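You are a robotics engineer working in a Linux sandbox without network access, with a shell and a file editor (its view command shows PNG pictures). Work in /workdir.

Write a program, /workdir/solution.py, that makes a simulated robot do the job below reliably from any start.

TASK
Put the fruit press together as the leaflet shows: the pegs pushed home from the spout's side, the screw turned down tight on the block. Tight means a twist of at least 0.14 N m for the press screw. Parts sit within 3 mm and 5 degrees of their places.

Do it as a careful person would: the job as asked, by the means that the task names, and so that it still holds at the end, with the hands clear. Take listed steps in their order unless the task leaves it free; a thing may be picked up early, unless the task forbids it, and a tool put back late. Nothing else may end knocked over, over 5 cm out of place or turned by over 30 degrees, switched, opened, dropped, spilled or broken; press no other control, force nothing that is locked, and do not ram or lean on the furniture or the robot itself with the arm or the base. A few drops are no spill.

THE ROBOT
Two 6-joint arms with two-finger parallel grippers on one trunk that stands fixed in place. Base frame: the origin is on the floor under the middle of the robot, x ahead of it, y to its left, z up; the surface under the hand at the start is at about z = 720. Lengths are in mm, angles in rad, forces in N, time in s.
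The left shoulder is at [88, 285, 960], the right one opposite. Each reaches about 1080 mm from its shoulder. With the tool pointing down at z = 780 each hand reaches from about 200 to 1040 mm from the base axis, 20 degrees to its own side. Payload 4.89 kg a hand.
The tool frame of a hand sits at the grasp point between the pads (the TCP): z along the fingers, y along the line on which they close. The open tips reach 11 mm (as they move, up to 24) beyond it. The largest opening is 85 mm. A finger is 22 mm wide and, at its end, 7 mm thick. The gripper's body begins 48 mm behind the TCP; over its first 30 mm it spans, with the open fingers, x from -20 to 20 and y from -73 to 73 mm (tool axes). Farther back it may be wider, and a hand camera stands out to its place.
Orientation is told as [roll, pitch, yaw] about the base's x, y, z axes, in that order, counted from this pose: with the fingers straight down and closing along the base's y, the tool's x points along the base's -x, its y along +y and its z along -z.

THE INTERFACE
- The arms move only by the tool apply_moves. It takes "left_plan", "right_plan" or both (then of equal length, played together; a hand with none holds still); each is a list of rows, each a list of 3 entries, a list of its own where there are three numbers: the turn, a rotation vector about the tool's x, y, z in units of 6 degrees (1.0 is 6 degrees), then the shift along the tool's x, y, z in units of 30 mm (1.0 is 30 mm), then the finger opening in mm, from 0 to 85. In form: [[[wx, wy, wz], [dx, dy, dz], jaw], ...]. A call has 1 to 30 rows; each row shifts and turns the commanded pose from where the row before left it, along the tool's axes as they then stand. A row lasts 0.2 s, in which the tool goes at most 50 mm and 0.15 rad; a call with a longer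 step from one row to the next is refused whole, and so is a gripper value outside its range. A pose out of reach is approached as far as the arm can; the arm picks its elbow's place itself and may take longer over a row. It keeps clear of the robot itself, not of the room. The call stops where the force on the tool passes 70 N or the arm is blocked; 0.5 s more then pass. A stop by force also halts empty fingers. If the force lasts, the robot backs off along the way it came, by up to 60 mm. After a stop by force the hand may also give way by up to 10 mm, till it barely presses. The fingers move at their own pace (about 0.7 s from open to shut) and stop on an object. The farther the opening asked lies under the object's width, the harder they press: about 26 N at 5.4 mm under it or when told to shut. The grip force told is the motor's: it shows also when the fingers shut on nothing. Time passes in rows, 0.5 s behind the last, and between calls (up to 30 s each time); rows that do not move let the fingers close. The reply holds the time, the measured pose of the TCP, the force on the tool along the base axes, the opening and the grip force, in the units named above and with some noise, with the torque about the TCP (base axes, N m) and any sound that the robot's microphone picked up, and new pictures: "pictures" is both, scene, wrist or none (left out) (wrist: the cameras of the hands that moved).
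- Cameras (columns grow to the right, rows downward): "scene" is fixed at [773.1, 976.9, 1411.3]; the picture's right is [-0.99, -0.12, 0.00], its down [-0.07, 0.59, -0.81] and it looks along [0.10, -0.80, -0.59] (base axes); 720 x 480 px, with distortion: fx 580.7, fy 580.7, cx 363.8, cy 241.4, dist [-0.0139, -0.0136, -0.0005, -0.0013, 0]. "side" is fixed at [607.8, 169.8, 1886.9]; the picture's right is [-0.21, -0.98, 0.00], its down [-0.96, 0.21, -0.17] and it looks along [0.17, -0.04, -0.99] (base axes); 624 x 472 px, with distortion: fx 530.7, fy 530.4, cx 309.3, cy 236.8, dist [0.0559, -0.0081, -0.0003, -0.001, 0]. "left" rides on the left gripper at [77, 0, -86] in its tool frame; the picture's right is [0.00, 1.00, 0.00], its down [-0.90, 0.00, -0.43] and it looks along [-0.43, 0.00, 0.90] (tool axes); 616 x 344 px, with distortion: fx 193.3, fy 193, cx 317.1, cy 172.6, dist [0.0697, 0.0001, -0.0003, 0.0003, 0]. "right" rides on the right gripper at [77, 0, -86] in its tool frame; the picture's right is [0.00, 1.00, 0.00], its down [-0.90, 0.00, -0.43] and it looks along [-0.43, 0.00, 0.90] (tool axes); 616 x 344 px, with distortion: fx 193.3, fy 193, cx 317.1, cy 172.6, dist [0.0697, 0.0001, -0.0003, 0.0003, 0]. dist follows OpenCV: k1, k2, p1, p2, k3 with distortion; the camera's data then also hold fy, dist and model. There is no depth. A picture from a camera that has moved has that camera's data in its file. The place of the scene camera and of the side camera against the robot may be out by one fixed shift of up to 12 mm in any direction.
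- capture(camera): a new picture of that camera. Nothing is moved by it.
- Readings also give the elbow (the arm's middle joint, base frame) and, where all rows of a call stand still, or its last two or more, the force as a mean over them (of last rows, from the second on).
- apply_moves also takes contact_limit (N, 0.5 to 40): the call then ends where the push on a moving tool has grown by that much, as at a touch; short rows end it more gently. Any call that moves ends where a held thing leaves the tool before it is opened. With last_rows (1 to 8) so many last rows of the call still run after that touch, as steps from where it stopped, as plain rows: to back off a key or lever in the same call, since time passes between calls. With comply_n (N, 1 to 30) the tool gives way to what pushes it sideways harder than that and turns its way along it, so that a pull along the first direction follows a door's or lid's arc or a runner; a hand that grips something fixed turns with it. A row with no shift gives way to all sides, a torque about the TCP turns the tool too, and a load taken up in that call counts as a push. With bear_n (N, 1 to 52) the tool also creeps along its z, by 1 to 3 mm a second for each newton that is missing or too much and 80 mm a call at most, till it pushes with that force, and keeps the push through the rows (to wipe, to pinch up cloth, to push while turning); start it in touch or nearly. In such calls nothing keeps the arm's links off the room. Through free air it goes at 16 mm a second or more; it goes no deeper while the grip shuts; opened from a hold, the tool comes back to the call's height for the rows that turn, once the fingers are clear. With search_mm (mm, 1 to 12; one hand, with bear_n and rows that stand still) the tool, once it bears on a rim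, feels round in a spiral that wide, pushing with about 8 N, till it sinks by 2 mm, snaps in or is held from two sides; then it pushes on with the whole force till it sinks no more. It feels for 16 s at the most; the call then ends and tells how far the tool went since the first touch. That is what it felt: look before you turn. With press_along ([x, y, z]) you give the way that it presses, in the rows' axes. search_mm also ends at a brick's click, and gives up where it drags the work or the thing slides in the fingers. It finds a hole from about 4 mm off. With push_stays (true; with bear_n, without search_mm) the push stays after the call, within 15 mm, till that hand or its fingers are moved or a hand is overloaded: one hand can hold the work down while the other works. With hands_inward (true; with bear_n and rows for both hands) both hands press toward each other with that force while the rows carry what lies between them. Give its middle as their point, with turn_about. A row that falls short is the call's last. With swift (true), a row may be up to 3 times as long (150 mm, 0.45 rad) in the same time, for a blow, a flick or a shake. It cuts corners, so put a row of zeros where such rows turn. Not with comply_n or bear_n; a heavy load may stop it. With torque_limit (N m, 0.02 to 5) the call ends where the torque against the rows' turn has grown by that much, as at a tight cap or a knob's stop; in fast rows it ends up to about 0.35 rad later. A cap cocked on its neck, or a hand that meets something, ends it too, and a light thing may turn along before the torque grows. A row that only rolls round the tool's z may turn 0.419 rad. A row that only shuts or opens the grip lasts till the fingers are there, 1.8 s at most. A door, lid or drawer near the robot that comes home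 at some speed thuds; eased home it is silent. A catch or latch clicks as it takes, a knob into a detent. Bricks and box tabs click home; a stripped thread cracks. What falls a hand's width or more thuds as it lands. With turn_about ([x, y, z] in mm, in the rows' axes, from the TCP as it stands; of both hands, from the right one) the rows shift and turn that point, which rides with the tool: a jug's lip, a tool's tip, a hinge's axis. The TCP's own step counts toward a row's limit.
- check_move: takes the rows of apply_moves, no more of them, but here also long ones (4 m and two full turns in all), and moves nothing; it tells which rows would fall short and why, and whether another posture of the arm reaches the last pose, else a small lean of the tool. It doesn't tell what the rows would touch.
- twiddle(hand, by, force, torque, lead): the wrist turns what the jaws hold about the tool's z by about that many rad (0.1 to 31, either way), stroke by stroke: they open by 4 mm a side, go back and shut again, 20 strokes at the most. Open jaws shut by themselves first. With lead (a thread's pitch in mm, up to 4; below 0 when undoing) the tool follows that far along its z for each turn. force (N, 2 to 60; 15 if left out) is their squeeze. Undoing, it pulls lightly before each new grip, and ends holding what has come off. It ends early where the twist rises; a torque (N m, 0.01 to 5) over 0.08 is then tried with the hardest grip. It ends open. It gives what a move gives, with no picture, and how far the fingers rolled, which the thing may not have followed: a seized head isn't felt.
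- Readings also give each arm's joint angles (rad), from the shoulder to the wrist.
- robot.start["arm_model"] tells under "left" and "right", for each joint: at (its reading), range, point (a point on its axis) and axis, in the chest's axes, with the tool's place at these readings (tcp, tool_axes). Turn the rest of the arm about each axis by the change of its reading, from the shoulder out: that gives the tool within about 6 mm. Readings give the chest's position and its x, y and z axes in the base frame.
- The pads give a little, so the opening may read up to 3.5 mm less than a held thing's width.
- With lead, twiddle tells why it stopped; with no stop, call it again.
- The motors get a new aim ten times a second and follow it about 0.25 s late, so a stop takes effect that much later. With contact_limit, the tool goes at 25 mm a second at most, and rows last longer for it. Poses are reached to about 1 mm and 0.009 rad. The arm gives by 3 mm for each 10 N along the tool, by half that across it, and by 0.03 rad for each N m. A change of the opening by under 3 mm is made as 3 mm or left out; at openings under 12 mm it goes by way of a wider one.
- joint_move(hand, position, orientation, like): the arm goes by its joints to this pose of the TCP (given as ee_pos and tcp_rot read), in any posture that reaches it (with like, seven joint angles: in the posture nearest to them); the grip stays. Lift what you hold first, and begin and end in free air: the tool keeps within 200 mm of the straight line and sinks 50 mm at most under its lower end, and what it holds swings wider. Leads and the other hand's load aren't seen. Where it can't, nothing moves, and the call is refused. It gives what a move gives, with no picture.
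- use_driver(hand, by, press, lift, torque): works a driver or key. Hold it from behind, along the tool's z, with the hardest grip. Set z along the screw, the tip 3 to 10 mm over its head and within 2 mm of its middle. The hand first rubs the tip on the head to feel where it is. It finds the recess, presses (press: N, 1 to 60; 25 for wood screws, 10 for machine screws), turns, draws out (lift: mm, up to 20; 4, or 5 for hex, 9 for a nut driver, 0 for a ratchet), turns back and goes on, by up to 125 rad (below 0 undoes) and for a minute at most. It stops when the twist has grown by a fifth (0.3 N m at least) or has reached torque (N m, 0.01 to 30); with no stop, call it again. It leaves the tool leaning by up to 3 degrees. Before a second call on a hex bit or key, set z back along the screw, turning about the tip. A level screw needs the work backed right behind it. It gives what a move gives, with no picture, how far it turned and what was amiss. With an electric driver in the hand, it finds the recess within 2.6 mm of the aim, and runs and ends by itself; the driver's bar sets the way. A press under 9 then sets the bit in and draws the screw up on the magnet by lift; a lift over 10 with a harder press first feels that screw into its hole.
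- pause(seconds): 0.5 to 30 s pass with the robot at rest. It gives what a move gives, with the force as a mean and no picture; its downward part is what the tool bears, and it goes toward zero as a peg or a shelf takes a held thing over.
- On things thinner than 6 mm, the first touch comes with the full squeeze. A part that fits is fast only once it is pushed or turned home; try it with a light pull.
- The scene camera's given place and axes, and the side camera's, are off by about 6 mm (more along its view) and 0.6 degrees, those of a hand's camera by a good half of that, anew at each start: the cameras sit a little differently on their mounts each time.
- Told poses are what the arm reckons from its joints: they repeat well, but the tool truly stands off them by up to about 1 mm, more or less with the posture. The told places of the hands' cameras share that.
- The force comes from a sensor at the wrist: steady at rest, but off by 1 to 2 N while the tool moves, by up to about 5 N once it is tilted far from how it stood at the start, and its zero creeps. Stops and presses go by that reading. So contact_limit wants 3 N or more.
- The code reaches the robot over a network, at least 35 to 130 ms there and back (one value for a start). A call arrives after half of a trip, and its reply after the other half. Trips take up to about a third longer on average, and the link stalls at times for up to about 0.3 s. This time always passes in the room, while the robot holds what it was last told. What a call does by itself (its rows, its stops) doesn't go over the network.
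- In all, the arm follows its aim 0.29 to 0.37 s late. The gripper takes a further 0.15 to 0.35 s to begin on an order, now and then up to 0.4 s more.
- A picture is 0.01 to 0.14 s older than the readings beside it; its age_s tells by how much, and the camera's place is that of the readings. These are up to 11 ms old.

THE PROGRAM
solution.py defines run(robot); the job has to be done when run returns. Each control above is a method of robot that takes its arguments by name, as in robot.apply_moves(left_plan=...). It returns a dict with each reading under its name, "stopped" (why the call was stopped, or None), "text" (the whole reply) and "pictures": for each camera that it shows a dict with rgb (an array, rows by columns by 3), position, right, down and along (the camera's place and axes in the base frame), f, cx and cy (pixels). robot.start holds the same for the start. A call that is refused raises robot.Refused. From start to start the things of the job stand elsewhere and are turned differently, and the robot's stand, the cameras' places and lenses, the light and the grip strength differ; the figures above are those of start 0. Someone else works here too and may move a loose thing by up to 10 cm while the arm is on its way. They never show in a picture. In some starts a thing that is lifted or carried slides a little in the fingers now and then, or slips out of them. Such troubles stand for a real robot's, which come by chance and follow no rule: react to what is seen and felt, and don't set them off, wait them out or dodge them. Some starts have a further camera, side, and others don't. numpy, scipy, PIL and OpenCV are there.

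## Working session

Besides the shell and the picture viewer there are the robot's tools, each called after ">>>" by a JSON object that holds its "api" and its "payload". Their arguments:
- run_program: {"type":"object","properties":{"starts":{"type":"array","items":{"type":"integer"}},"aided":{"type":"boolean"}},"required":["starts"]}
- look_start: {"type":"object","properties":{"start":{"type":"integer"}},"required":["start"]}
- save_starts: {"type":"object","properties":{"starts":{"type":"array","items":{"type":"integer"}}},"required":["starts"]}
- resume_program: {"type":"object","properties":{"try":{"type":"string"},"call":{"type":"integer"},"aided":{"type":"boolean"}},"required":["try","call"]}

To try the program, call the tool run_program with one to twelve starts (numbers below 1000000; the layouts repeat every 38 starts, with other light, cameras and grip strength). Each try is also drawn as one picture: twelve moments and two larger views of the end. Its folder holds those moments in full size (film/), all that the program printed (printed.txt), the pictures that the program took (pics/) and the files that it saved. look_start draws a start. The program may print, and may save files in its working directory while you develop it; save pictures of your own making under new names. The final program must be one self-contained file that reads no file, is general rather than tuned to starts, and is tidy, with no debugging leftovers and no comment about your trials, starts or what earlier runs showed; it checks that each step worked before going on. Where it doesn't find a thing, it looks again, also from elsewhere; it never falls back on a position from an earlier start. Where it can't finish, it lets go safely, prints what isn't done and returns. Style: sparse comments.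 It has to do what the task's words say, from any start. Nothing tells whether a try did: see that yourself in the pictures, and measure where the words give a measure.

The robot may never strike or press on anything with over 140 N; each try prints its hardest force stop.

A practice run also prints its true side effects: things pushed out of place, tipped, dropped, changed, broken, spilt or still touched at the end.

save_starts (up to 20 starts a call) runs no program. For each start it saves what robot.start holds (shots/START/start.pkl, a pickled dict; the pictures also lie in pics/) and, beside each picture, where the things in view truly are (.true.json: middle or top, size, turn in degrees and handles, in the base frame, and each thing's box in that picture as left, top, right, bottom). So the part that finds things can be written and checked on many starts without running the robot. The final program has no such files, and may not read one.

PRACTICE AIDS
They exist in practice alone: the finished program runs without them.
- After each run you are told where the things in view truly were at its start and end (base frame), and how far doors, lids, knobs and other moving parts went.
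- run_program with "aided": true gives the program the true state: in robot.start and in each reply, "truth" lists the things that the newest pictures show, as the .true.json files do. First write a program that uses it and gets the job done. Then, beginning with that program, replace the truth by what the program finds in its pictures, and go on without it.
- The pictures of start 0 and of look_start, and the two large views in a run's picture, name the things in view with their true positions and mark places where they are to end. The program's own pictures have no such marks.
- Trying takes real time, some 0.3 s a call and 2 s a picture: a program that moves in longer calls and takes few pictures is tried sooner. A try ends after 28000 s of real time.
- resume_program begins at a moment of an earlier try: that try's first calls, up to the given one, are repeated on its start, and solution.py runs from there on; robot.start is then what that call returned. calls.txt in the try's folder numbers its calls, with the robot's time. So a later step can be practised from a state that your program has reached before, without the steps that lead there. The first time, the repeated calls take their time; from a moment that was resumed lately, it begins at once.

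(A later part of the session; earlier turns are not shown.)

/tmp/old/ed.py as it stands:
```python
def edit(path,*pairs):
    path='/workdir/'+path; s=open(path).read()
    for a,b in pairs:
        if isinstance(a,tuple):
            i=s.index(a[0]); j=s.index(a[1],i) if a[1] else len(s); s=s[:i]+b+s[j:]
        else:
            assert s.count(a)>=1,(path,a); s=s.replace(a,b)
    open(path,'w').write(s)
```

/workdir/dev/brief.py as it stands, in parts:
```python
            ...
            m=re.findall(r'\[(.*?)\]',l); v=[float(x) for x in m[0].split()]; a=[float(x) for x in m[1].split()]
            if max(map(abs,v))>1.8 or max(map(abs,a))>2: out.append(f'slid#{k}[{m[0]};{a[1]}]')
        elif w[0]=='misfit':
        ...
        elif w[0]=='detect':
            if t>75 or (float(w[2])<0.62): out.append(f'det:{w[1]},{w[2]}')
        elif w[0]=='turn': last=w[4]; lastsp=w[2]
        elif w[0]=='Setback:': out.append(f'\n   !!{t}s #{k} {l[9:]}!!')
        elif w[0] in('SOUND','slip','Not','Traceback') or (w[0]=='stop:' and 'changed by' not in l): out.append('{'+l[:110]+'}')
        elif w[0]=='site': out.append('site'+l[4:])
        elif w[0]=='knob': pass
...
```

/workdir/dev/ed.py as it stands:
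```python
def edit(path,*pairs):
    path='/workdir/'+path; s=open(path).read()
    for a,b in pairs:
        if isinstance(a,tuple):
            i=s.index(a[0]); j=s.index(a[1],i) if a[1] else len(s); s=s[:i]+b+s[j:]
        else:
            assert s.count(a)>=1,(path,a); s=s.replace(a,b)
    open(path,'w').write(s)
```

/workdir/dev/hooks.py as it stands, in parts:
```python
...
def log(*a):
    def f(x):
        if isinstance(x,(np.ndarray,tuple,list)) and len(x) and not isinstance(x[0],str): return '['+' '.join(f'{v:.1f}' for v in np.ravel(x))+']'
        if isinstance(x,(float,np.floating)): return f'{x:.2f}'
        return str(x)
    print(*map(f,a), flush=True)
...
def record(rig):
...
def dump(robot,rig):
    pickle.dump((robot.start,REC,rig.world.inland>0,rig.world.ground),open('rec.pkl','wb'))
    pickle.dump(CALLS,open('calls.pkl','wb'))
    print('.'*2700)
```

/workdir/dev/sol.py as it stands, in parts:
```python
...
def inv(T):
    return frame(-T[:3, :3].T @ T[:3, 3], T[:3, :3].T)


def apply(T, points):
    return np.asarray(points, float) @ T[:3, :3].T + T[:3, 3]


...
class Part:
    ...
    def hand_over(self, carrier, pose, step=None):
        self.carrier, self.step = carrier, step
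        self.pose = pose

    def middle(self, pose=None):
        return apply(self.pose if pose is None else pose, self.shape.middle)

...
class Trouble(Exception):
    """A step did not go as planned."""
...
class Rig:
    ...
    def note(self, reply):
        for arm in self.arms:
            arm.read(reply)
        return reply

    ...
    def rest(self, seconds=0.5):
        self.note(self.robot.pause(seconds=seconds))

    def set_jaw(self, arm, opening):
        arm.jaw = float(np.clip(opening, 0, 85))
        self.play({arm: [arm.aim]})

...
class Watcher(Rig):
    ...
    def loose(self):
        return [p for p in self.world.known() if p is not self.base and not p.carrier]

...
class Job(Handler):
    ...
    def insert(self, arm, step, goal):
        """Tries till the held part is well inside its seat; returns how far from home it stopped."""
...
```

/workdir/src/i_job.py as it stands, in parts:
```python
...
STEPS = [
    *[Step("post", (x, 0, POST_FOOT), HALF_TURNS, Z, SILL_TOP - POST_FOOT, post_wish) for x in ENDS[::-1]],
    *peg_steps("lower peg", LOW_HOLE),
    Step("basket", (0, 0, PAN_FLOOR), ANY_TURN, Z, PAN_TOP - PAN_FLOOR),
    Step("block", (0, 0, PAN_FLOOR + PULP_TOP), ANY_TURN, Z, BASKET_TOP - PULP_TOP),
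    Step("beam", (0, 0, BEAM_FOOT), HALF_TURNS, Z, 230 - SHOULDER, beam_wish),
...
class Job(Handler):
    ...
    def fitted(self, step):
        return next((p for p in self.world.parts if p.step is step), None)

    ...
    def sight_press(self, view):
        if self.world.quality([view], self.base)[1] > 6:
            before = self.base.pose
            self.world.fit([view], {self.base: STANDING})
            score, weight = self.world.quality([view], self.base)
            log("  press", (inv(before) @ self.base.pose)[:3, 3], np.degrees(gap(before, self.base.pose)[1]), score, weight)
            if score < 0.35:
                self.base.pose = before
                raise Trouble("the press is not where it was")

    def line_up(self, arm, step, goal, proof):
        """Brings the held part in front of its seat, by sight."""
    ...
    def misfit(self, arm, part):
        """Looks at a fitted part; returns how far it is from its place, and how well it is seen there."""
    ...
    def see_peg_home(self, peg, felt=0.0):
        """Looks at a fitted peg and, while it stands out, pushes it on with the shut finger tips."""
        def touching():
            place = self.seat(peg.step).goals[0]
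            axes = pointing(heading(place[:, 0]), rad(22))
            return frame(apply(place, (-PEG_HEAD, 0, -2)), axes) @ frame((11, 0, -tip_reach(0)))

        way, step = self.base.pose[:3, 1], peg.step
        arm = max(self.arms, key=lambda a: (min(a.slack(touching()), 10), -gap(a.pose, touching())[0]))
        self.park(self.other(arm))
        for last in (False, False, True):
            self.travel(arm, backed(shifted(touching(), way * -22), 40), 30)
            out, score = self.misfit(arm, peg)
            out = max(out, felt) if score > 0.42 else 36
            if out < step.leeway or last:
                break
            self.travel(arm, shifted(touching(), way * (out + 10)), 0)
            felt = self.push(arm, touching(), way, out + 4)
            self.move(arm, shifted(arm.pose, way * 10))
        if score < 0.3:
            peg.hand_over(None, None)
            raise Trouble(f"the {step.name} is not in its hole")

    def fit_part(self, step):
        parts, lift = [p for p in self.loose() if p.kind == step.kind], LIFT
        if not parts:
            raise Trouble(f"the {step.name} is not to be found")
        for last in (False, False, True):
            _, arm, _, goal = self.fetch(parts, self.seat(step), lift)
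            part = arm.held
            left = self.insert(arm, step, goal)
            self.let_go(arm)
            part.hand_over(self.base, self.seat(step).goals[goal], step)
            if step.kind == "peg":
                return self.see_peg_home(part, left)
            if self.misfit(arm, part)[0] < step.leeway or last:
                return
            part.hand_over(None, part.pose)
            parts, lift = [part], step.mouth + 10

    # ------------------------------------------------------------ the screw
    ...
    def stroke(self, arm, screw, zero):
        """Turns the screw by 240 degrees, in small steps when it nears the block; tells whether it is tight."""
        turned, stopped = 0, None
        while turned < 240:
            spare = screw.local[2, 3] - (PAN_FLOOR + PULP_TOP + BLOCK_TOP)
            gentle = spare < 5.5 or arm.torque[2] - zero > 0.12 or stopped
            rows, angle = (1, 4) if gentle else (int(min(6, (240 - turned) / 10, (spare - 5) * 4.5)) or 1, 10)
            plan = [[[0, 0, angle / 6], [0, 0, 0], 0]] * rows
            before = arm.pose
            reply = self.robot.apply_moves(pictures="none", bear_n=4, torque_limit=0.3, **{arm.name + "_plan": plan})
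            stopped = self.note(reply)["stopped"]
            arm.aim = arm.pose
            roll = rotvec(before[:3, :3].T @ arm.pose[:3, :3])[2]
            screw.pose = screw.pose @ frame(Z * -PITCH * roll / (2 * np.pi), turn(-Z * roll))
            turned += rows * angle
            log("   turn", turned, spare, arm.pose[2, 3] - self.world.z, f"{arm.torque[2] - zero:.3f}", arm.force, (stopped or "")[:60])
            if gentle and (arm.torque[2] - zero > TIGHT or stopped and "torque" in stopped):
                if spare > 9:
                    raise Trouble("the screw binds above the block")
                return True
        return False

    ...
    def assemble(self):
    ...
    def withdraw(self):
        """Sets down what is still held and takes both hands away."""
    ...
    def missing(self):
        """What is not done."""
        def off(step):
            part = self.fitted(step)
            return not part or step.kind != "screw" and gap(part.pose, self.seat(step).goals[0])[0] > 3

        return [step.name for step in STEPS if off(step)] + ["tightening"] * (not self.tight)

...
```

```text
truly, at the end (base frame, mm): press base middle [720.0, -99.0, 764.0], turned -120.0 degrees; press post middle [675.0, -179.0, 853.0], turned -121.0 degrees; press post middle [767.0, -20.0, 853.0], turned -120.0 degrees; press peg middle [755.0, -14.0, 754.0], turned -119.0 degrees; press peg middle [663.0, -171.0, 755.0], turned -120.0 degrees; press peg middle [755.0, -13.0, 944.0], turned -120.0 degrees; press peg middle [662.0, -172.0, 944.0], turned -121.0 degrees; slatted basket middle [722.0, -99.0, 827.0], turned 67.0 degrees; pressing block middle [720.0, -99.0, 865.0], turned -4.0 degrees; press beam middle [721.0, -99.0, 929.0], turned 60.0 degrees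; press screw middle [721.0, -99.0, 948.0], turned -162.0 degrees; screw block middle [782.0, -430.0, 740.0], turned -56.0 degrees
.............................................................................................................................................................................................................................................................................................................................................................................................................................................................................................................................................................................................................................................................................................................................................................................................................................................................................................................................................................................................................................................................................................................................................................................................................................................................................................................................................................................................................................................................................................................................................................................................................................................................................................................................................................................................................................................................................................................................................................................................................................................................................................................................................................................................................................................................................................................................................................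......................................................................................................................................................................................................................................

start 69: the program ran to its end; ended at 985 s after 663 calls; force stops 0; side effects: none; picture: runs/016_start69/film.png
truly, at the start (base frame, mm): press base middle [935.0, -62.0, 764.0], turned -105.0 degrees; press post middle [786.0, 135.0, 738.0], turned -88.0 degrees; press post middle [900.0, 204.0, 738.0], turned -92.0 degrees; press peg middle [760.0, 44.0, 728.0], turned -76.0 degrees; press peg middle [702.0, -26.0, 728.0], turned -87.0 degrees; press peg middle [693.0, -80.0, 728.0], turned -65.0 degrees; press peg middle [725.0, -145.0, 728.0], turned -86.0 degrees; slatted basket middle [951.0, -321.0, 760.0], turned 103.0 degrees; pressing block middle [673.0, -259.0, 743.0], turned -160.0 degrees; press beam middle [807.0, 383.0, 739.0], turned 156.0 degrees; press screw middle [789.0, -338.0, 737.0], turned 176.0 degrees; screw block middle [794.0, -285.0, 740.0], turned -80.0 degrees
truly, at the end (base frame, mm): press base middle [734.0, 180.0, 764.0], turned -90.0 degrees; press post middle [735.0, 88.0, 853.0], turned -90.0 degrees; press post middle [736.0, 272.0, 853.0], turned -90.0 degrees; press peg middle [720.0, 89.0, 944.0], turned -94.0 degrees; press peg middle [721.0, 272.0, 754.0], turned -92.0 degrees; press peg middle [721.0, 273.0, 944.0], turned -92.0 degrees; press peg middle [722.0, 88.0, 754.0], turned -92.0 degrees; slatted basket middle [736.0, 180.0, 827.0], turned 134.0 degrees; pressing block middle [735.0, 180.0, 865.0], turned -130.0 degrees; press beam middle [736.0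, 180.0, 929.0], turned 90.0 degrees; press screw middle [736.0, 180.0, 948.0], turned -159.0 degrees
..........................................................................................................................................................................................................................................................................................................................................................................................................................................................................................................................................................................................................................................................................................................................................................................................................................................................................................................................................................................................................................................................................................................................................................................................................................................................................................................................................................................................................................................................................................................................................................................................................................................................................................................................................................................................................................................................................................................................................................................................................................................................................................................................................................................................................................................................................................................................................................................................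.........................................................................................................................................................................................................

start 70: the program ran to its end; ended at 1089 s after 708 calls; force stops 0; side effects: none; picture: runs/016_start70/film.png
truly, at the start (base frame, mm): press base middle [884.0, -71.0, 764.0], turned 89.0 degrees; press post middle [783.0, 130.0, 738.0], turned -89.0 degrees; press post middle [791.0, 197.0, 738.0], turned -89.0 degrees; press peg middle [703.0, 83.0, 728.0], turned -91.0 degrees; press peg middle [686.0, -39.0, 728.0], turned -90.0 degrees; press peg middle [736.0, 13.0, 728.0], turned -102.0 degrees; press peg middle [709.0, -141.0, 728.0], turned -95.0 degrees; slatted basket middle [867.0, -292.0, 760.0], turned 93.0 degrees; pressing block middle [689.0, -217.0, 743.0], turned -157.0 degrees; press beam middle [884.0, 388.0, 739.0], turned 96.0 degrees; press screw middle [684.0, -379.0, 737.0], turned -141.0 degrees; screw block middle [790.0, -390.0, 740.0], turned -90.0 degrees
truly, at the end (base frame, mm): press base middle [794.0, 180.0, 764.0], turned -76.0 degrees; press post middle [774.0, 269.0, 853.0], turned -76.0 degrees; press post middle [818.0, 91.0, 853.0], turned -76.0 degrees; press peg middle [805.0, 87.0, 944.0], turned -75.0 degrees; press peg middle [805.0, 87.0, 755.0], turned -75.0 degrees; press peg middle [759.0, 267.0, 754.0], turned -78.0 degrees; press peg middle [761.0, 267.0, 944.0], turned -76.0 degrees; slatted basket middle [795.0, 179.0, 827.0], turned 139.0 degrees; pressing block middle [795.0, 180.0, 865.0], turned -128.0 degrees; press beam middle [796.0, 180.0, 929.0], turned 104.0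 degrees; press screw middle [796.0, 180.0, 948.0], turned -144.0 degrees
......................................................................................................................................................................................................................................................................................................................................................................................................................................................................................................................................................................................................................................................................................................................................................................................................................................................................................................................................................................................................................................................................................................................................................................................................................................................................................................................................................................................................................................................................................................................................................................................................................................................................................................................................................................................................................................................................................................................................................................................................................................................................................................................................................................................................................................................................................................................................................................................................................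.............................................................................................................................................................................

start 71: the program ran to its end; ended at 1024 s after 673 calls; force stops 0; side effects: none; picture: runs/016_start71/film.png
truly, at the start (base frame, mm): press base middle [882.0, 174.0, 764.0], turned -95.0 degrees; press post middle [836.0, 355.0, 738.0], turned -94.0 degrees; press post middle [784.0, 405.0, 738.0], turned -90.0 degrees; press peg middle [724.0, 257.0, 728.0], turned -89.0 degrees; press peg middle [726.0, 169.0, 728.0], turned -109.0 degrees; press peg middle [705.0, 101.0, 728.0], turned -89.0 degrees; press peg middle [794.0, 8.0, 728.0], turned -87.0 degrees; slatted basket middle [777.0, -78.0, 760.0], turned -155.0 degrees; pressing block middle [648.0, -120.0, 743.0], turned -29.0 degrees; press beam middle [851.0, 522.0, 739.0], turned 22.0 degrees; press screw middle [989.0, -105.0, 737.0], turned 82.0 degrees; screw block middle [790.0, -190.0, 740.0], turned -90.0 degrees
truly, at the end (base frame, mm): press base middle [809.0, 141.0, 764.0], turned -120.0 degrees; press post middle [764.0, 61.0, 853.0], turned -120.0 degrees; press post middle [856.0, 220.0, 853.0], turned -120.0 degrees; press peg middle [752.0, 67.0, 754.0], turned -119.0 degrees; press peg middle [845.0, 228.0, 944.0], turned -121.0 degrees; press peg middle [843.0, 226.0, 754.0], turned -118.0 degrees; press peg middle [752.0, 67.0, 944.0], turned -118.0 degrees; slatted basket middle [810.0, 142.0, 827.0], turned -139.0 degrees; pressing block middle [809.0, 141.0, 865.0], turned -12.0 degrees; press beam middle [811.0, 140.0, 929.0], turned 60.0 degrees; press screw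 middle [811.0, 140.0, 948.0], turned -171.0 degrees
...........................................................................................................................................................................................................................................................................................................................................................................................................................................................................................................................................................................................................................................................................................................................................................................................................................................................................................................................................................................................................................................................................................................................................................................................................................................................................................................................................................................................................................................................................................................................................................................................................................................................................................................................................................................................................................................................................................................................................................................................................................................................................................................................................................................................................................................................................................................................................................................................................................................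........................................................................................................................................................

start 72: the program ran to its end; ended at 816 s after 585 calls; force stops 0; side effects: none; picture: runs/016_start72/film.png
truly, at the start (base frame, mm): press base middle [833.0, 45.0, 764.0], turned -89.0 degrees; press post middle [722.0, 257.0, 738.0], turned -87.0 degrees; press post middle [840.0, 341.0, 738.0], turned -85.0 degrees; press peg middle [636.0, 167.0, 728.0], turned -91.0 degrees; press peg middle [637.0, 108.0, 728.0], turned -90.0 degrees; press peg middle [652.0, 30.0, 728.0], turned -70.0 degrees; press peg middle [633.0, -47.0, 728.0], turned -93.0 degrees; slatted basket middle [805.0, -158.0, 760.0], turned 122.0 degrees; pressing block middle [662.0, -149.0, 743.0], turned -174.0 degrees; press beam middle [841.0, 466.0, 739.0], turned 155.0 degrees; press screw middle [850.0, -346.0, 737.0], turned -137.0 degrees; screw block middle [740.0, -290.0, 740.0], turned -90.0 degrees
truly, at the end (base frame, mm): press base middle [793.0, 79.0, 764.0], turned -89.0 degrees; press post middle [794.0, 171.0, 853.0], turned -90.0 degrees; press post middle [795.0, -13.0, 853.0], turned -89.0 degrees; press peg middle [782.0, -13.0, 944.0], turned -90.0 degrees; press peg middle [779.0, 172.0, 754.0], turned -92.0 degrees; press peg middle [780.0, 171.0, 944.0], turned -90.0 degrees; press peg middle [782.0, -14.0, 754.0], turned -88.0 degrees; slatted basket middle [796.0, 78.0, 827.0], turned 138.0 degrees; pressing block middle [795.0, 79.0, 865.0], turned -157.0 degrees; press beam middle [795.0, 79.0, 929.0], turned 90.0 degrees; press screw middle [795.0, 79.0, 948.0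], turned -144.0 degrees
.......................................................................................................................................................................................................................................................................................................................................................................................................................................................................................................................................................................................................................................................................................................................................................................................................................................................................................................................................................................................................................................................................................................................................................................................................................................................................................................................................................................................................................................................................................................................................................................................................................................................................................................................................................................................................................................................................................................................................................................................................................................................................................................................................................................................................................................................................................................................................................................................................................................................................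............................................................................................................................

start 73: the program ran to its end; ended at 948 s after 621 calls; force stops 0; side effects: none; picture: runs/016_start73/film.png
truly, at the start (base frame, mm): press base middle [855.0, 15.0, 764.0], turned -93.0 degrees; press post middle [913.0, 200.0, 738.0], turned -92.0 degrees; press post middle [877.0, 261.0, 738.0], turned -98.0 degrees; press peg middle [683.0, 89.0, 728.0], turned -63.0 degrees; press peg middle [693.0, 18.0, 728.0], turned -105.0 degrees; press peg middle [710.0, -28.0, 728.0], turned -92.0 degrees; press peg middle [806.0, -160.0, 728.0], turned -84.0 degrees; slatted basket middle [1021.0, -143.0, 760.0], turned -13.0 degrees; pressing block middle [679.0, -291.0, 743.0], turned 171.0 degrees; press beam middle [808.0, 373.0, 739.0], turned 168.0 degrees; press screw middle [663.0, -184.0, 736.0], turned -150.0 degrees; screw block middle [790.0, -340.0, 740.0], turned -90.0 degrees
truly, at the end (base frame, mm): press base middle [823.0, 141.0, 764.0], turned -90.0 degrees; press post middle [823.0, 49.0, 853.0], turned -91.0 degrees; press post middle [825.0, 233.0, 853.0], turned -90.0 degrees; press peg middle [812.0, 234.0, 944.0], turned -91.0 degrees; press peg middle [811.0, 232.0, 754.0], turned -89.0 degrees; press peg middle [809.0, 48.0, 754.0], turned -88.0 degrees; press peg middle [810.0, 49.0, 944.0], turned -90.0 degrees; slatted basket middle [825.0, 140.0, 827.0], turned 3.0 degrees; pressing block middle [825.0, 140.0, 865.0], turned -160.0 degrees; press beam middle [825.0, 141.0, 929.0], turned 89.0 degrees; press screw middle [825.0, 141.0, 948.0], turned -148.0 degrees
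................................................................................................................................................................................................................................................................................................................................................................................................................................................................................................................................................................................................................................................................................................................................................................................................................................................................................................................................................................................................................................................................................................................................................................................................................................................................................................................................................................................................................................................................................................................................................................................................................................................................................................................................................................................................................................................................................................................................................................................................................................................................................................................................................................................................................................................................................................................................................................................................................................................................................................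...................................................................................................

start 75: the program ran to its end; ended at 1066 s after 691 calls; force stops 0; side effects: none; picture: runs/016_start75/film.png
truly, at the start (base frame, mm): press base middle [824.0, -73.0, 764.0], turned 94.0 degrees; press post middle [734.0, 122.0, 738.0], turned -104.0 degrees; press post middle [731.0, 207.0, 738.0], turned -94.0 degrees; press peg middle [639.0, 23.0, 728.0], turned -97.0 degrees; press peg middle [637.0, -28.0, 728.0], turned -85.0 degrees; press peg middle [650.0, -95.0, 728.0], turned -99.0 degrees; press peg middle [661.0, -139.0, 728.0], turned -95.0 degrees; slatted basket middle [844.0, -295.0, 760.0], turned -107.0 degrees; pressing block middle [651.0, -219.0, 743.0], turned 120.0 degrees; press beam middle [766.0, 383.0, 739.0], turned -136.0 degrees; press screw middle [1014.0, -243.0, 737.0], turned -84.0 degrees; screw block middle [740.0, -390.0, 740.0], turned -90.0 degrees
truly, at the end (base frame, mm): press base middle [778.0, 61.0, 764.0], turned -90.0 degrees; press post middle [780.0, -32.0, 853.0], turned -90.0 degrees; press post middle [781.0, 152.0, 853.0], turned -90.0 degrees; press peg middle [766.0, 152.0, 754.0], turned -89.0 degrees; press peg middle [765.0, -31.0, 754.0], turned -92.0 degrees; press peg middle [766.0, 153.0, 944.0], turned -92.0 degrees; press peg middle [766.0, -31.0, 944.0], turned -89.0 degrees; slatted basket middle [779.0, 60.0, 827.0], turned -78.0 degrees; pressing block middle [780.0, 60.0, 865.0], turned 139.0 degrees; press beam middle [780.0, 60.0, 929.0], turned -91.0 degrees; press screw middle [780.0, 60.0, 948.0], turned -147.0 degrees; screw block middle [740.0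, -390.0, 740.0], turned -90.0 degrees
.........................................................................................................................................................................................................................................................................................................................................................................................................................................................................................................................................................................................................................................................................................................................................................................................................................................................................................................................................................................................................................................................................................................................................................................................................................................................................................................................................................................................................................................................................................................................................................................................................................................................................................................................................................................................................................................................................................................................................................................................................................................................................................................................................................................................................................................................................................................................................................................................................................................................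..........................................................................................................................................
```

```bash
cd /workdir; python3 - <<'E'
import sys; sys.path.insert(0,'dev')
from ed import edit
edit('dev/brief.py',("if t>75 or (float(w[2])<0.62): out.append","if t>110 and 'site' in ' '.join(out): out.append"),
("elif w[0] in('SOUND','slip','Not','Traceback') or (w[0]=='stop:' and 'changed by' not in l)","elif w[0]=='slip': out.append('{slip h%.0f}'%(float(w[4][:-1])-720))\n        elif w[0]=='SOUND': out.append('{'+w[-1]+'}')\n        elif w[0] in('draw','Not','Traceback') or (w[0]=='stop:' and 'changed by' not in l and 'left the tool' not in l)"),
("out.append('site'+l[4:])","out.append('site'+l[4:] if 'site' not in ' '.join(out) else '')"),
("max(map(abs,v))>1.8 or max(map(abs,a))>2","max(map(abs,v))>4 or max(map(abs,a))>3"))
E
python3 dev/brief.py 016 | cut -c1-1100; python3 dev/moves.py 016 | awk 'NF>1'
```

```text
016_start63 site [825.0 160.0 721.3] 90.00 post postL* baseL* postL postL pegL pegR basketR blockR {slip h91} 
   !!408s #48 the block slipped out of the right hand!! det:block,0.82  blockR beamL {slip h98} 
   !!540s #69 the beam slipped out of the left hand!! det:beam,0.90  beamL pegL pegL screwL DONE 997s torque 0.240 spare 1.91
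016_start64 site [810.0 80.0 720.0] 75.00 baseL* postL postL pegL pegL basketR blockR <3> beamL pegL pegR screwR DONE 817s torque 0.260 spare 2.04
016_start65 site [810.0 80.0 720.4] 75.00 post postL* baseL* postL postL pegL slid#38[1.6 -0.1 2.5;4.3] pegR basketR {thud} {slip h187} 
   !!369s #47 the basket slipped out of the right hand!! det:basket,0.94  basketR blockR beamL pegL pegR screwL {slip h83} 
   !!706s #87 the screw slipped out of the left hand!! det:screw,0.86  screwL DONE 1009s torque 0.270 spare 2.03
016_start66 site [780.0 80.0 719.8] 90.00 baseL* postL postL pegL pegR basketR blockR beamL pegL pegL screwR DONE 809s torque 0.250 spare 1.94
016_start67 site [825.0 120.0 720.6] 105.00 post peg pegL* postL* baseL* postL postL <33> pegL pegL basketR blockL beamL pegL pegL screwR DONE 878s torque 0.260 spare 2.01
016_start68 site [720.0 -100.0 719.9] 60.00 peg peg peg pegR* pegL* pegL* baseR* postL postL pegR pegR basketR blockR <6> beamL slid#65[0.4 0.6 9.0;0.2] pegL pegR* pegR screwR* screwR <2> DONE 939s torque 0.250 spare 1.95
016_start69 site [735.0 180.0 720.0] 90.00 post post peg pegL* postL* postL* baseR* postL postL pegL pegR basketR blockR beamL pegL pegR screwR* screwR misfit#99[0.3 0.6 0.0]g0.00q0.54 DONE 981s torque 0.240 spare 1.69
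016_start70 site [795.0 180.0 719.9] 105.00 post post peg pegR* postL* postR* baseL conf#26:base,3.35,q0.11 
   !!192s #26 the base is not where it was!! conf#40:base,1.11,q0.09 det:base,0.86  baseL slid#42[-2.8 -4.9 5.4;4.0] {slip h159} 
   !!271s #42 the base slipped out of the left hand!! det:base,0.86  baseL* postR postL pegL pegL basketR slid#84[-3.5 -0.1 2.5;-4.9] blockR <3> beamL slid#96[-0.2 0.3 7.2;-0.2] pegL slid#101[1.6 0.2 2.0;3.5] pegL screwR* screwR DONE 1085s torque 0.260 spare 2.04
016_start71 site [810.0 140.0 720.0] 60.00 peg peg peg pegL* pegL* pegL(10)* baseL* postL postL pegL pegL basketL blockL <3> beamL pegL misfit#85[0.1 -2.1 0.0]g0.45q0.53 pegR* pegR screwR DONE 1019s torque 0.240 spare 2.10
016_start72 site [795.0 80.0 720.9] 90.00 post postL* baseL* postL postL pegL pegL basketR blockR beamL pegL pegL screwR DONE 811s torque 0.260 spare 2.01
016_start73 site [825.0 140.0 721.0] 90.00 post post postL* postL* baseL* postL postL pegL pegR basketR blockR <3> beamL pegL pegR screwR DONE 944s torque 0.260 spare 1.93
016_start75 site [780.0 60.0 719.8] 90.00 post post postL* postL* baseR* postL postL conf#33:post,2.26,q0.13 
   !!257s #33 the post is not where it was!! conf#47:post,15.96,q0.12 det:post,0.86  postL pegL pegR slid#60[0.9 0.3 2.2;3.7] basketR blockR {slip h90} 
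   !!520s #68 the block slipped out of the right hand!! det:block,0.92  blockR beamL pegL pegR screwR* screwR DONE 1061s torque 0.240 spare 1.96
016_start75 post#32-48:65
```

```bash
cd /workdir; python3 - <<'E'
import glob,re,collections,numpy as np
sc=collections.defaultdict(list)
for d in sorted(glob.glob('runs/01[4-6]*')):
    for l in open(d+'/printed.txt'):
        m=re.search(r'misfit (\w+) \[.*\] (\S+) (\S+) (\S+)',l)
        if m: sc[m[1]].append((float(m[3]),float(m[4])))
        m=re.search(r'  press \[.*\] (\S+) (\S+) (\S+)',l)
        if m: sc['press'].append((float(m[2]),float(m[3])))
for k,v in sc.items(): v=sorted(v); print(k,len(v),v[:6],'min weight',min(w for _,w in v),'median',np.median(v,0))
E
python3 -c "import pyflakes" 2>&1; python3 -c "import pycodestyle" 2>&1; grep -n "log(" src/*.py | grep -v "np.log" | cut -c1-150
```

```text
press 1033 [(0.35, 6.08), (0.45, 29.2), (0.49, 9.59), (0.52, 13.96), (0.53, 13.38), (0.54, 7.19)] min weight 5.86 median [ 0.78 31.06]
post 62 [(0.0, 1.0), (0.2, 2.24), (0.45, 3.97), (0.57, 2.65), (0.71, 3.97), (0.72, 6.29)] min weight 1.0 median [1.    5.195]
peg 243 [(0.29, 10.49), (0.5, 9.31), (0.53, 9.35), (0.54, 9.7), (0.55, 9.53), (0.57, 9.53)] min weight 8.76 median [0.79 9.72]
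basket 32 [(0.38, 14.27), (0.4, 16.32), (0.4, 16.79), (0.5, 16.97), (0.5, 17.68), (0.57, 12.36)] min weight 8.05 median [ 0.765 12.485]
block 30 [(0.0, 4.24), (0.0, 4.47), (0.29, 5.29), (0.32, 5.29), (0.32, 5.57), (0.33, 2.45)] min weight 1.41 median [0.61 5.57]
beam 30 [(0.69, 22.44), (0.73, 23.19), (0.77, 23.38), (0.78, 21.97), (0.78, 23.29), (0.78, 24.77)] min weight 21.76 median [ 0.805 24.405]
screw 30 [(0.17, 5.02), (0.22, 5.02), (0.24, 5.61), (0.25, 2.83), (0.25, 4.73), (0.25, 5.02)] min weight 2.83 median [0.415 5.02 ]
Traceback (most recent call last):
  File "<string>", line 1, in <module>
    import pyflakes
ModuleNotFoundError: No module named 'pyflakes'
Traceback (most recent call last):
  File "<string>", line 1, in <module>
    import pycodestyle
ModuleNotFoundError: No module named 'pycodestyle'
src/d_vision.py:364:            log("detect", part.kind, round(best[0], 2))
src/e_motion.py:37:                log("   stop:", stopped[:110])
src/e_motion.py:46:            log("  slip at", arm.pose[:3, 3], arm.held_from[:3, 3])
src/f_look.py:53:        log("  confirm", part.kind, *gap(before, part.pose), score, weight)
src/h_hands.py:28:        log("  closed", arm.width, arm.force, inv(goal)[:3] @ arm.pose[:, 3])
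src/h_hands.py:46:                    log("  draw out", pull)
src/h_hands.py:51:        log("take", part.kind, arm.name, plan.score, np.degrees(arm.solve(part.pose @ grip.tool)[0]))
src/h_hands.py:66:        log("  lifted", arm.width, arm.force, arm.torque)
src/h_hands.py:82:        log("  in hand", part.kind, (part.middle() - part.middle(fast)) @ arm.pose[:3, :3],
src/h_hands.py:102:        log("  down", left, arm.force)
src/h_hands.py:115:                log("aside", part.kind, part.middle(), part.middle(pose))
src/i_job.py:132:        log("site", site[:3, 3], np.degrees(heading(site[:, 0])), *[p.kind for p in self.in_the_way(site)])
src/i_job.py:155:            log("  press", (inv(before) @ self.base.pose)[:3, 3], np.degrees(gap(before, self.base.pose)[1]), score, weight)
src/i_job.py:196:        log("  push", out, left, force, aside)
src/i_job.py:230:        log("  misfit", part.kind, (pose - place)[:3, 3] @ self.base.pose[:3, :3], gain, score, weight)
src/i_job.py:286:        log("  over", np.degrees(arm.solve(arm.pose)[0]))
src/i_job.py:297:                log("  knob", arm.width, arm.force, screw.local[:3, 3])
src/i_job.py:324:            log("   turn", turned, spare, arm.pose[2, 3] - self.world.z, f"{arm.torque[2] - zero:.3f}", arm.force, (stopped or "")[:6
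```

```bash
cd /workdir; python3 - <<'E'
import sys; sys.path.insert(0,'dev')
from ed import edit
edit('src/i_job.py',
("""        for last in (False, False, True):
            _, arm, _, goal""","""        for extra in (0, 0, 3):
            _, arm, _, goal"""),
("""            if self.misfit(arm, part)[0] < step.leeway or last:
                return
            part.hand_over(None, part.pose)
            parts, lift = [part], step.mouth + 10
""","""            if self.misfit(arm, part)[0] < step.leeway + extra:
                return
            part.hand_over(None, part.pose)
            parts, lift = [part], step.mouth + 10
        raise Trouble(f"the {step.name} does not sit in its place")
"""),
("""            if score < 0.35:
                self.base.pose = before
                raise Trouble("the press is not where it was")
""","""            if score < 0.35:
                self.base.pose = before
                if weight > 10:
                    raise Trouble("the press is not where it was")
"""),
("""                if spare > 9:
                    raise Trouble("the screw binds above the block")
""","""                if not -10 < spare < 9:
                    raise Trouble("the screw binds, but not on the block")
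"""))
E
cat > dev/run3.py <<'E'
class Butter(Job):
    """Recovery test: lets each part fall once somewhere on its way."""
    def __init__(s,robot):
        super().__init__(robot); s.rng=np.random.default_rng(int(abs(robot.start['left_ee_pos'][0]*10))); s.dropped=set(); s.armed=False
    def line_up(s,arm,step,goal,proof):
        if step not in s.dropped and not (step.name=='lower peg' and step is STEPS[3]): s.dropped.add(step); s.armed=True
        super().line_up(arm,step,goal,proof)
    def play(s,plans,**o):
        arm,poses=next(iter(plans.items()))
        if s.armed and arm.held and len(poses)>4:
            s.armed=False; k=int(len(poses)*s.rng.uniform(0.25,0.95)); L=arm.held
            a=max(k-6,0)
            if a: super().play({arm:poses[:a]})
            rows=arm.rows(poses[a:k+3],0)
            for r in rows[max(k-a-2,0):]: r[2]=min(arm.width+14,85)
            s.note(s.robot.apply_moves(pictures='none',**{arm.name+'_plan':rows})); arm.aim=arm.pose; s.rest(1.0); s.set_jaw(arm,0)
            log('draw-DROP',L.kind,apply(inv(s.base.pose),L.middle(poses[k]@L.local)).round())
            return 'dropped'
        return super().play(plans,**o)
    def take_stock(s):
        super().take_stock()
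        if any(p.pose is None for p in s.world.parts if p.kind!='stand'):
            for step in STEPS:
                if not s.fitted(step) and sum(p.kind==step.kind for p in s.loose())<sum(t.kind==step.kind and not s.fitted(t) for t in STEPS): s.lost=step.kind
            raise KeyError('lost '+getattr(s,'lost','?'))
def run(robot):
    rig=Butter(robot); record(rig)
    try:
        for _ in range(22):
            try: rig.assemble(); break
            except (Trouble,robot.Refused) as e: print('Setback:',e)
            except KeyError as e: print('Not found',e); break
        rig.withdraw(); print("Not done: " + ", ".join(rig.missing()) if rig.missing() else "The press is put together.")
    finally: dump(robot,rig)
E
dev/build.sh dev/hooks.py dev/run3.py; sed -i "s/elif w\[0\] in('draw',/elif w[0] in('draw','draw-DROP',/" dev/brief.py
```

```text
(no output)
```

>>> {"api": "run_program", "payload": {"starts": [80,81,85,88,90,94,102,104], "aided": true}}

```text
start 80: the program ran to its end; ended at 405 s after 181 calls; force stops 0; side effects: none; picture: runs/017_start80/film.png
truly, at the start (base frame, mm): press base middle [843.0, 88.0, 764.0], turned 67.0 degrees; press post middle [785.0, 292.0, 738.0], turned -91.0 degrees; press post middle [784.0, 359.0, 738.0], turned -93.0 degrees; press peg middle [639.0, 174.0, 728.0], turned -96.0 degrees; press peg middle [636.0, 131.0, 728.0], turned -94.0 degrees; press peg middle [632.0, 67.0, 728.0], turned -101.0 degrees; press peg middle [656.0, -22.0, 728.0], turned -79.0 degrees; slatted basket middle [938.0, -150.0, 760.0], turned 36.0 degrees; pressing block middle [943.0, -287.0, 743.0], turned -136.0 degrees; press beam middle [875.0, 445.0, 739.0], turned -174.0 degrees; press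 screw middle [591.0, -146.0, 737.0], turned -113.0 degrees; screw block middle [740.0, -240.0, 740.0], turned -90.0 degrees
truly, at the end (base frame, mm): press base middle [792.0, 79.0, 764.0], turned -90.0 degrees; press post middle [993.0, 101.0, 738.0], turned -92.0 degrees; press post middle [784.0, 359.0, 738.0], turned -93.0 degrees; press peg middle [639.0, 174.0, 728.0], turned -96.0 degrees; press peg middle [636.0, 131.0, 728.0], turned -94.0 degrees; press peg middle [632.0, 67.0, 728.0], turned -101.0 degrees; press peg middle [656.0, -22.0, 728.0], turned -79.0 degrees; slatted basket middle [938.0, -150.0, 760.0], turned 36.0 degrees; pressing block middle [943.0, -287.0, 743.0], turned -136.0 degrees; press beam middle [875.0, 445.0, 739.0], turned -174.0 degrees; press screw middle [591.0, -146.0, 737.0], turned -113.0 degrees
..................................................................................................................................................................................................................................................................................................................................................................................................................................................................................................................................................................................................................................................................................................................................................................................................................................................................................................................................................................................................................................................................................................................................................................................................................................................................................................................................................................................................................................................................................................................................................................................................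.................................................................................................................................................................................................................................................................................................................................................................................................................................................................................................................................................................................................................................................................................................................................................................................................................................................................................................................................................................................................

start 81: the program ran to its end; ended at 330 s after 150 calls; force stops 0; side effects: none; picture: runs/017_start81/film.png
truly, at the start (base frame, mm): press base middle [856.0, 37.0, 764.0], turned -62.0 degrees; press post middle [724.0, 239.0, 738.0], turned -83.0 degrees; press post middle [713.0, 325.0, 738.0], turned -91.0 degrees; press peg middle [631.0, 143.0, 728.0], turned -88.0 degrees; press peg middle [638.0, 67.0, 728.0], turned -92.0 degrees; press peg middle [648.0, 2.0, 728.0], turned -92.0 degrees; press peg middle [630.0, -67.0, 728.0], turned -85.0 degrees; slatted basket middle [913.0, -218.0, 760.0], turned 137.0 degrees; pressing block middle [789.0, -183.0, 743.0], turned -179.0 degrees; press beam middle [701.0, 510.0, 739.0], turned -91.0 degrees; press screw middle [898.0,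 -369.0, 737.0], turned -146.0 degrees; screw block middle [740.0, -290.0, 740.0], turned -90.0 degrees
truly, at the end (base frame, mm): press base middle [793.0, 39.0, 764.0], turned -90.0 degrees; press post middle [718.0, -57.0, 773.0], turned -94.0 degrees; press post middle [713.0, 325.0, 738.0], turned -91.0 degrees; press peg middle [631.0, 143.0, 728.0], turned -88.0 degrees; press peg middle [638.0, 67.0, 728.0], turned -92.0 degrees; press peg middle [648.0, 2.0, 728.0], turned -92.0 degrees; press peg middle [607.0, -73.0, 729.0], turned -101.0 degrees; slatted basket middle [913.0, -218.0, 760.0], turned 137.0 degrees; pressing block middle [789.0, -183.0, 743.0], turned -179.0 degrees; press beam middle [701.0, 510.0, 739.0], turned -91.0 degrees; press screw middle [898.0, -369.0, 737.0], turned -146.0 degrees
.........................................................................................................................................................................................................................................................................................................................................................................................................................................................................................................................................................................................................................................................................................................................................................................................................................................................................................................................................................................................................................................................................................................................................................................................................................................................................................................................................................................................................................................................................................................................................................................................................................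..........................................................................................................................................................................................................................................................................................................................................................................................................................................................................................................................................................................................................................................................................................................................................................................................................................................................................................................................................................................

start 85: the program ran to its end; ended at 300 s after 132 calls; force stops 0; side effects: none; picture: runs/017_start85/film.png
truly, at the start (base frame, mm): press base middle [818.0, 128.0, 764.0], turned -99.0 degrees; press post middle [742.0, 343.0, 738.0], turned -85.0 degrees; press post middle [765.0, 430.0, 738.0], turned -104.0 degrees; press peg middle [631.0, 267.0, 728.0], turned -83.0 degrees; press peg middle [653.0, 224.0, 728.0], turned -83.0 degrees; press peg middle [654.0, 101.0, 728.0], turned -92.0 degrees; press peg middle [640.0, 34.0, 728.0], turned -103.0 degrees; slatted basket middle [1027.0, -7.0, 760.0], turned 73.0 degrees; pressing block middle [849.0, -175.0, 743.0], turned 16.0 degrees; press beam middle [804.0, 556.0, 739.0], turned -180.0 degrees; press screw middle [741.0, -320.0, 737.0], turned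 121.0 degrees; screw block middle [740.0, -190.0, 740.0], turned -90.0 degrees
truly, at the end (base frame, mm): press base middle [818.0, 128.0, 764.0], turned -99.0 degrees; press post middle [738.0, 286.0, 737.0], turned 11.0 degrees; press post middle [765.0, 430.0, 738.0], turned -104.0 degrees; press peg middle [631.0, 267.0, 727.0], turned -78.0 degrees; press peg middle [653.0, 224.0, 728.0], turned -83.0 degrees; press peg middle [654.0, 101.0, 728.0], turned -92.0 degrees; press peg middle [640.0, 34.0, 728.0], turned -103.0 degrees; slatted basket middle [1027.0, -7.0, 760.0], turned 73.0 degrees; pressing block middle [849.0, -175.0, 743.0], turned 16.0 degrees; press beam middle [804.0, 556.0, 739.0], turned -180.0 degrees; press screw middle [741.0, -320.0, 737.0], turned 121.0 degrees
..................................................................................................................................................................................................................................................................................................................................................................................................................................................................................................................................................................................................................................................................................................................................................................................................................................................................................................................................................................................................................................................................................................................................................................................................................................................................................................................................................................................................................................................................................................................................................................................................................................................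.................................................................................................................................................................................................................................................................................................................................................................................................................................................................................................................................................................................................................................................................................................................................................................................................................................................................................................................................................

start 88: the program ran to its end; ended at 940 s after 516 calls; force stops 0; side effects: none; picture: runs/017_start88/film.png
truly, at the start (base frame, mm): press base middle [839.0, 66.0, 764.0], turned -81.0 degrees; press post middle [795.0, 246.0, 738.0], turned -85.0 degrees; press post middle [857.0, 311.0, 738.0], turned -86.0 degrees; press peg middle [642.0, 165.0, 728.0], turned -60.0 degrees; press peg middle [639.0, 95.0, 728.0], turned -100.0 degrees; press peg middle [634.0, 5.0, 728.0], turned -71.0 degrees; press peg middle [642.0, -61.0, 728.0], turned -85.0 degrees; slatted basket middle [911.0, -171.0, 760.0], turned -6.0 degrees; pressing block middle [770.0, -165.0, 743.0], turned -54.0 degrees; press beam middle [745.0, 431.0, 739.0], turned 28.0 degrees; press screw middle [754.0, -374.0, 737.0], turned 5.0 degrees; screw block middle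 [740.0, -290.0, 740.0], turned -90.0 degrees
truly, at the end (base frame, mm): press base middle [779.0, 59.0, 764.0], turned -90.0 degrees; press post middle [781.0, -33.0, 853.0], turned -91.0 degrees; press post middle [781.0, 151.0, 853.0], turned -91.0 degrees; press peg middle [642.0, 162.0, 729.0], turned -68.0 degrees; press peg middle [767.0, 151.0, 755.0], turned -90.0 degrees; press peg middle [767.0, -33.0, 755.0], turned -90.0 degrees; press peg middle [662.0, 185.0, 729.0], turned -81.0 degrees; slatted basket middle [1100.0, -160.0, 763.0], turned 54.0 degrees; pressing block middle [770.0, -165.0, 743.0], turned -54.0 degrees; press beam middle [745.0, 431.0, 739.0], turned 28.0 degrees; press screw middle [754.0, -374.0, 737.0], turned 5.0 degrees
......................................................................................................................................................................................................................................................................................................................................................................................................................................................................................................................................................................................................................................................................................................................................................................................................................................................................................................................................................................................................................................................................................................................................................................................................................................................................................................................................................................................................................................................................................................................................................................................................................................................................................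.............................................................................................................................................................................................................................................................................................................................................................................................................................................................................................................................................................................................................................................................................................................................................................................................................................................................................................................

start 90: the program ran to its end; ended at 438 s after 196 calls; force stops 0; side effects: none; picture: runs/017_start90/film.png
truly, at the start (base frame, mm): press base middle [886.0, 87.0, 764.0], turned -88.0 degrees; press post middle [790.0, 287.0, 738.0], turned -82.0 degrees; press post middle [733.0, 356.0, 738.0], turned -92.0 degrees; press peg middle [662.0, 203.0, 728.0], turned -68.0 degrees; press peg middle [679.0, 152.0, 728.0], turned -91.0 degrees; press peg middle [679.0, 104.0, 728.0], turned -95.0 degrees; press peg middle [667.0, 9.0, 728.0], turned -89.0 degrees; slatted basket middle [944.0, -118.0, 760.0], turned 166.0 degrees; pressing block middle [634.0, -112.0, 743.0], turned 99.0 degrees; press beam middle [842.0, 543.0, 739.0], turned 173.0 degrees; press screw middle [974.0, -267.0, 737.0], turned 83.0 degrees; screw block middle [740.0, -240.0, 740.0], turned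 -90.0 degrees
truly, at the end (base frame, mm): press base middle [823.0, 139.0, 764.0], turned -90.0 degrees; press post middle [714.0, 220.0, 758.0], turned -180.0 degrees; press post middle [733.0, 356.0, 738.0], turned -92.0 degrees; press peg middle [707.0, 324.0, 729.0], turned 76.0 degrees; press peg middle [616.0, 145.0, 729.0], turned -128.0 degrees; press peg middle [679.0, 104.0, 728.0], turned -95.0 degrees; press peg middle [667.0, 9.0, 728.0], turned -89.0 degrees; slatted basket middle [944.0, -118.0, 760.0], turned 166.0 degrees; pressing block middle [634.0, -112.0, 743.0], turned 99.0 degrees; press beam middle [842.0, 543.0, 739.0], turned 173.0 degrees; press screw middle [974.0, -267.0, 737.0], turned 83.0 degrees
....................................................................................................................................................................................................................................................................................................................................................................................................................................................................................................................................................................................................................................................................................................................................................................................................................................................................................................................................................................................................................................................................................................................................................................................................................................................................................................................................................................................................................................................................................................................................................................................................................................................................................................................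...............................................................................................................................................................................................................................................................................................................................................................................................................................................................................................................................................................................................................................................................................................................................................................................................................................................................................

start 94: the program ran to its end; ended at 2374 s after 1266 calls; force stops 0; side effects: fp basket was dropped, not set down; fp plate was dropped, not set down; fp post was dropped, not set down; picture: runs/017_start94/film.png
truly, at the start (base frame, mm): press base middle [836.0, 64.0, 764.0], turned -75.0 degrees; press post middle [794.0, 238.0, 738.0], turned -89.0 degrees; press post middle [806.0, 320.0, 738.0], turned -89.0 degrees; press peg middle [651.0, 183.0, 728.0], turned -110.0 degrees; press peg middle [632.0, 82.0, 728.0], turned -92.0 degrees; press peg middle [660.0, 18.0, 728.0], turned -84.0 degrees; press peg middle [634.0, -37.0, 728.0], turned -72.0 degrees; slatted basket middle [980.0, -203.0, 760.0], turned 99.0 degrees; pressing block middle [631.0, -121.0, 743.0], turned 69.0 degrees; press beam middle [766.0, 438.0, 739.0], turned -157.0 degrees; press screw middle [658.0, -259.0, 737.0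], turned 28.0 degrees; screw block middle [740.0, -290.0, 740.0], turned -90.0 degrees
truly, at the end (base frame, mm): press base middle [779.0, -39.0, 764.0], turned -90.0 degrees; press post middle [780.0, 53.0, 853.0], turned 90.0 degrees; press post middle [780.0, -131.0, 853.0], turned -90.0 degrees; press peg middle [767.0, 52.0, 944.0], turned -90.0 degrees; press peg middle [766.0, -131.0, 755.0], turned -90.0 degrees; press peg middle [740.0, -61.0, 736.0], turned -171.0 degrees; press peg middle [766.0, 53.0, 755.0], turned -89.0 degrees; slatted basket middle [780.0, -39.0, 827.0], turned 96.0 degrees; pressing block middle [780.0, -39.0, 865.0], turned 76.0 degrees; press beam middle [780.0, -39.0, 929.0], turned 90.0 degrees; press screw middle [658.0, -259.0, 737.0], turned 28.0 degrees
...............................................................................................................................................................................................................................................................................................................................................................................................................................................................................................................................................................................................................................................................................................................................................................................................................................................................................................................................................................................................................................................................................................................................................................................................................................................................................................................................................................................................................................................................................................................................................................................................................................................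....................................................................................................................................................................................................................................................................................................................................................................................................................................................................................................................................................................................................................................................................................................................................................................................................................................................................................................................................................

start 102: the program ran to its end; ended at 551 s after 268 calls; force stops 0; side effects: none; picture: runs/017_start102/film.png
truly, at the start (base frame, mm): press base middle [823.0, 117.0, 764.0], turned -98.0 degrees; press post middle [804.0, 292.0, 738.0], turned -92.0 degrees; press post middle [769.0, 349.0, 738.0], turned -91.0 degrees; press peg middle [664.0, 218.0, 728.0], turned -94.0 degrees; press peg middle [629.0, 116.0, 728.0], turned -84.0 degrees; press peg middle [662.0, 63.0, 728.0], turned -102.0 degrees; press peg middle [650.0, -6.0, 728.0], turned -72.0 degrees; slatted basket middle [992.0, -265.0, 760.0], turned -54.0 degrees; pressing block middle [665.0, -118.0, 743.0], turned 120.0 degrees; press beam middle [803.0, 453.0, 739.0], turned 21.0 degrees; press screw middle [813.0, -350.0, 737.0], turned -37.0 degrees; screw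 block middle [740.0, -240.0, 740.0], turned -90.0 degrees
truly, at the end (base frame, mm): press base middle [809.0, 81.0, 764.0], turned -105.0 degrees; press post middle [699.0, 52.0, 784.0], turned 146.0 degrees; press post middle [787.0, -8.0, 853.0], turned -105.0 degrees; press peg middle [664.0, 218.0, 728.0], turned -94.0 degrees; press peg middle [629.0, 116.0, 728.0], turned -84.0 degrees; press peg middle [662.0, 63.0, 728.0], turned -102.0 degrees; press peg middle [628.0, 10.0, 729.0], turned -20.0 degrees; slatted basket middle [992.0, -265.0, 760.0], turned -54.0 degrees; pressing block middle [665.0, -118.0, 743.0], turned 120.0 degrees; press beam middle [803.0, 453.0, 739.0], turned 21.0 degrees; press screw middle [813.0, -350.0, 737.0], turned -37.0 degrees
........................................................................................................................................................................................................................................................................................................................................................................................................................................................................................................................................................................................................................................................................................................................................................................................................................................................................................................................................................................................................................................................................................................................................................................................................................................................................................................................................................................................................................................................................................................................................................................................................................................................................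...........................................................................................................................................................................................................................................................................................................................................................................................................................................................................................................................................................................................................................................................................................................................................................................................................................................................................................................................

start 104: the program ran to its end; ended at 5279 s after 4517 calls; force stops 0; side effects: none; picture: runs/017_start104/film.png
truly, at the start (base frame, mm): press base middle [806.0, 111.0, 764.0], turned -78.0 degrees; press post middle [768.0, 295.0, 738.0], turned -86.0 degrees; press post middle [712.0, 390.0, 738.0], turned -89.0 degrees; press peg middle [636.0, 221.0, 728.0], turned -108.0 degrees; press peg middle [638.0, 126.0, 728.0], turned -103.0 degrees; press peg middle [640.0, -34.0, 728.0], turned -99.0 degrees; press peg middle [630.0, 39.0, 728.0], turned -79.0 degrees; slatted basket middle [814.0, -240.0, 760.0], turned -96.0 degrees; pressing block middle [685.0, -113.0, 743.0], turned 84.0 degrees; press beam middle [692.0, 500.0, 739.0], turned -176.0 degrees; press screw middle [614.0, -316.0, 737.0], turned 103.0 degrees; screw block middle [690.0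, -240.0, 740.0], turned -90.0 degrees
truly, at the end (base frame, mm): press base middle [765.0, 85.0, 764.0], turned -77.0 degrees; press post middle [786.0, -4.0, 853.0], turned -77.0 degrees; press post middle [837.0, 353.0, 738.0], turned -76.0 degrees; press peg middle [612.0, 230.0, 729.0], turned -49.0 degrees; press peg middle [589.0, 136.0, 729.0], turned -46.0 degrees; press peg middle [640.0, -34.0, 728.0], turned -99.0 degrees; press peg middle [630.0, 39.0, 728.0], turned -79.0 degrees; slatted basket middle [814.0, -240.0, 760.0], turned -96.0 degrees; pressing block middle [685.0, -113.0, 743.0], turned 84.0 degrees; press beam middle [692.0, 500.0, 739.0], turned -176.0 degrees; press screw middle [614.0, -316.0, 737.0], turned 103.0 degrees
............................................................................................................................................................................................................................................................................................................................................................................................................................................................................................................................................................................................................................................................................................................................................................................................................................................................................................................................................................................................................................................................................................................................................................................................................................................................................................................................................................................................................................................................................................................................................................................................................................................................................................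.......................................................................................................................................................................................................................................................................................................................................................................................................................................................................................................................................................................................................................................................................................................................................................................................................................................................................................................
```

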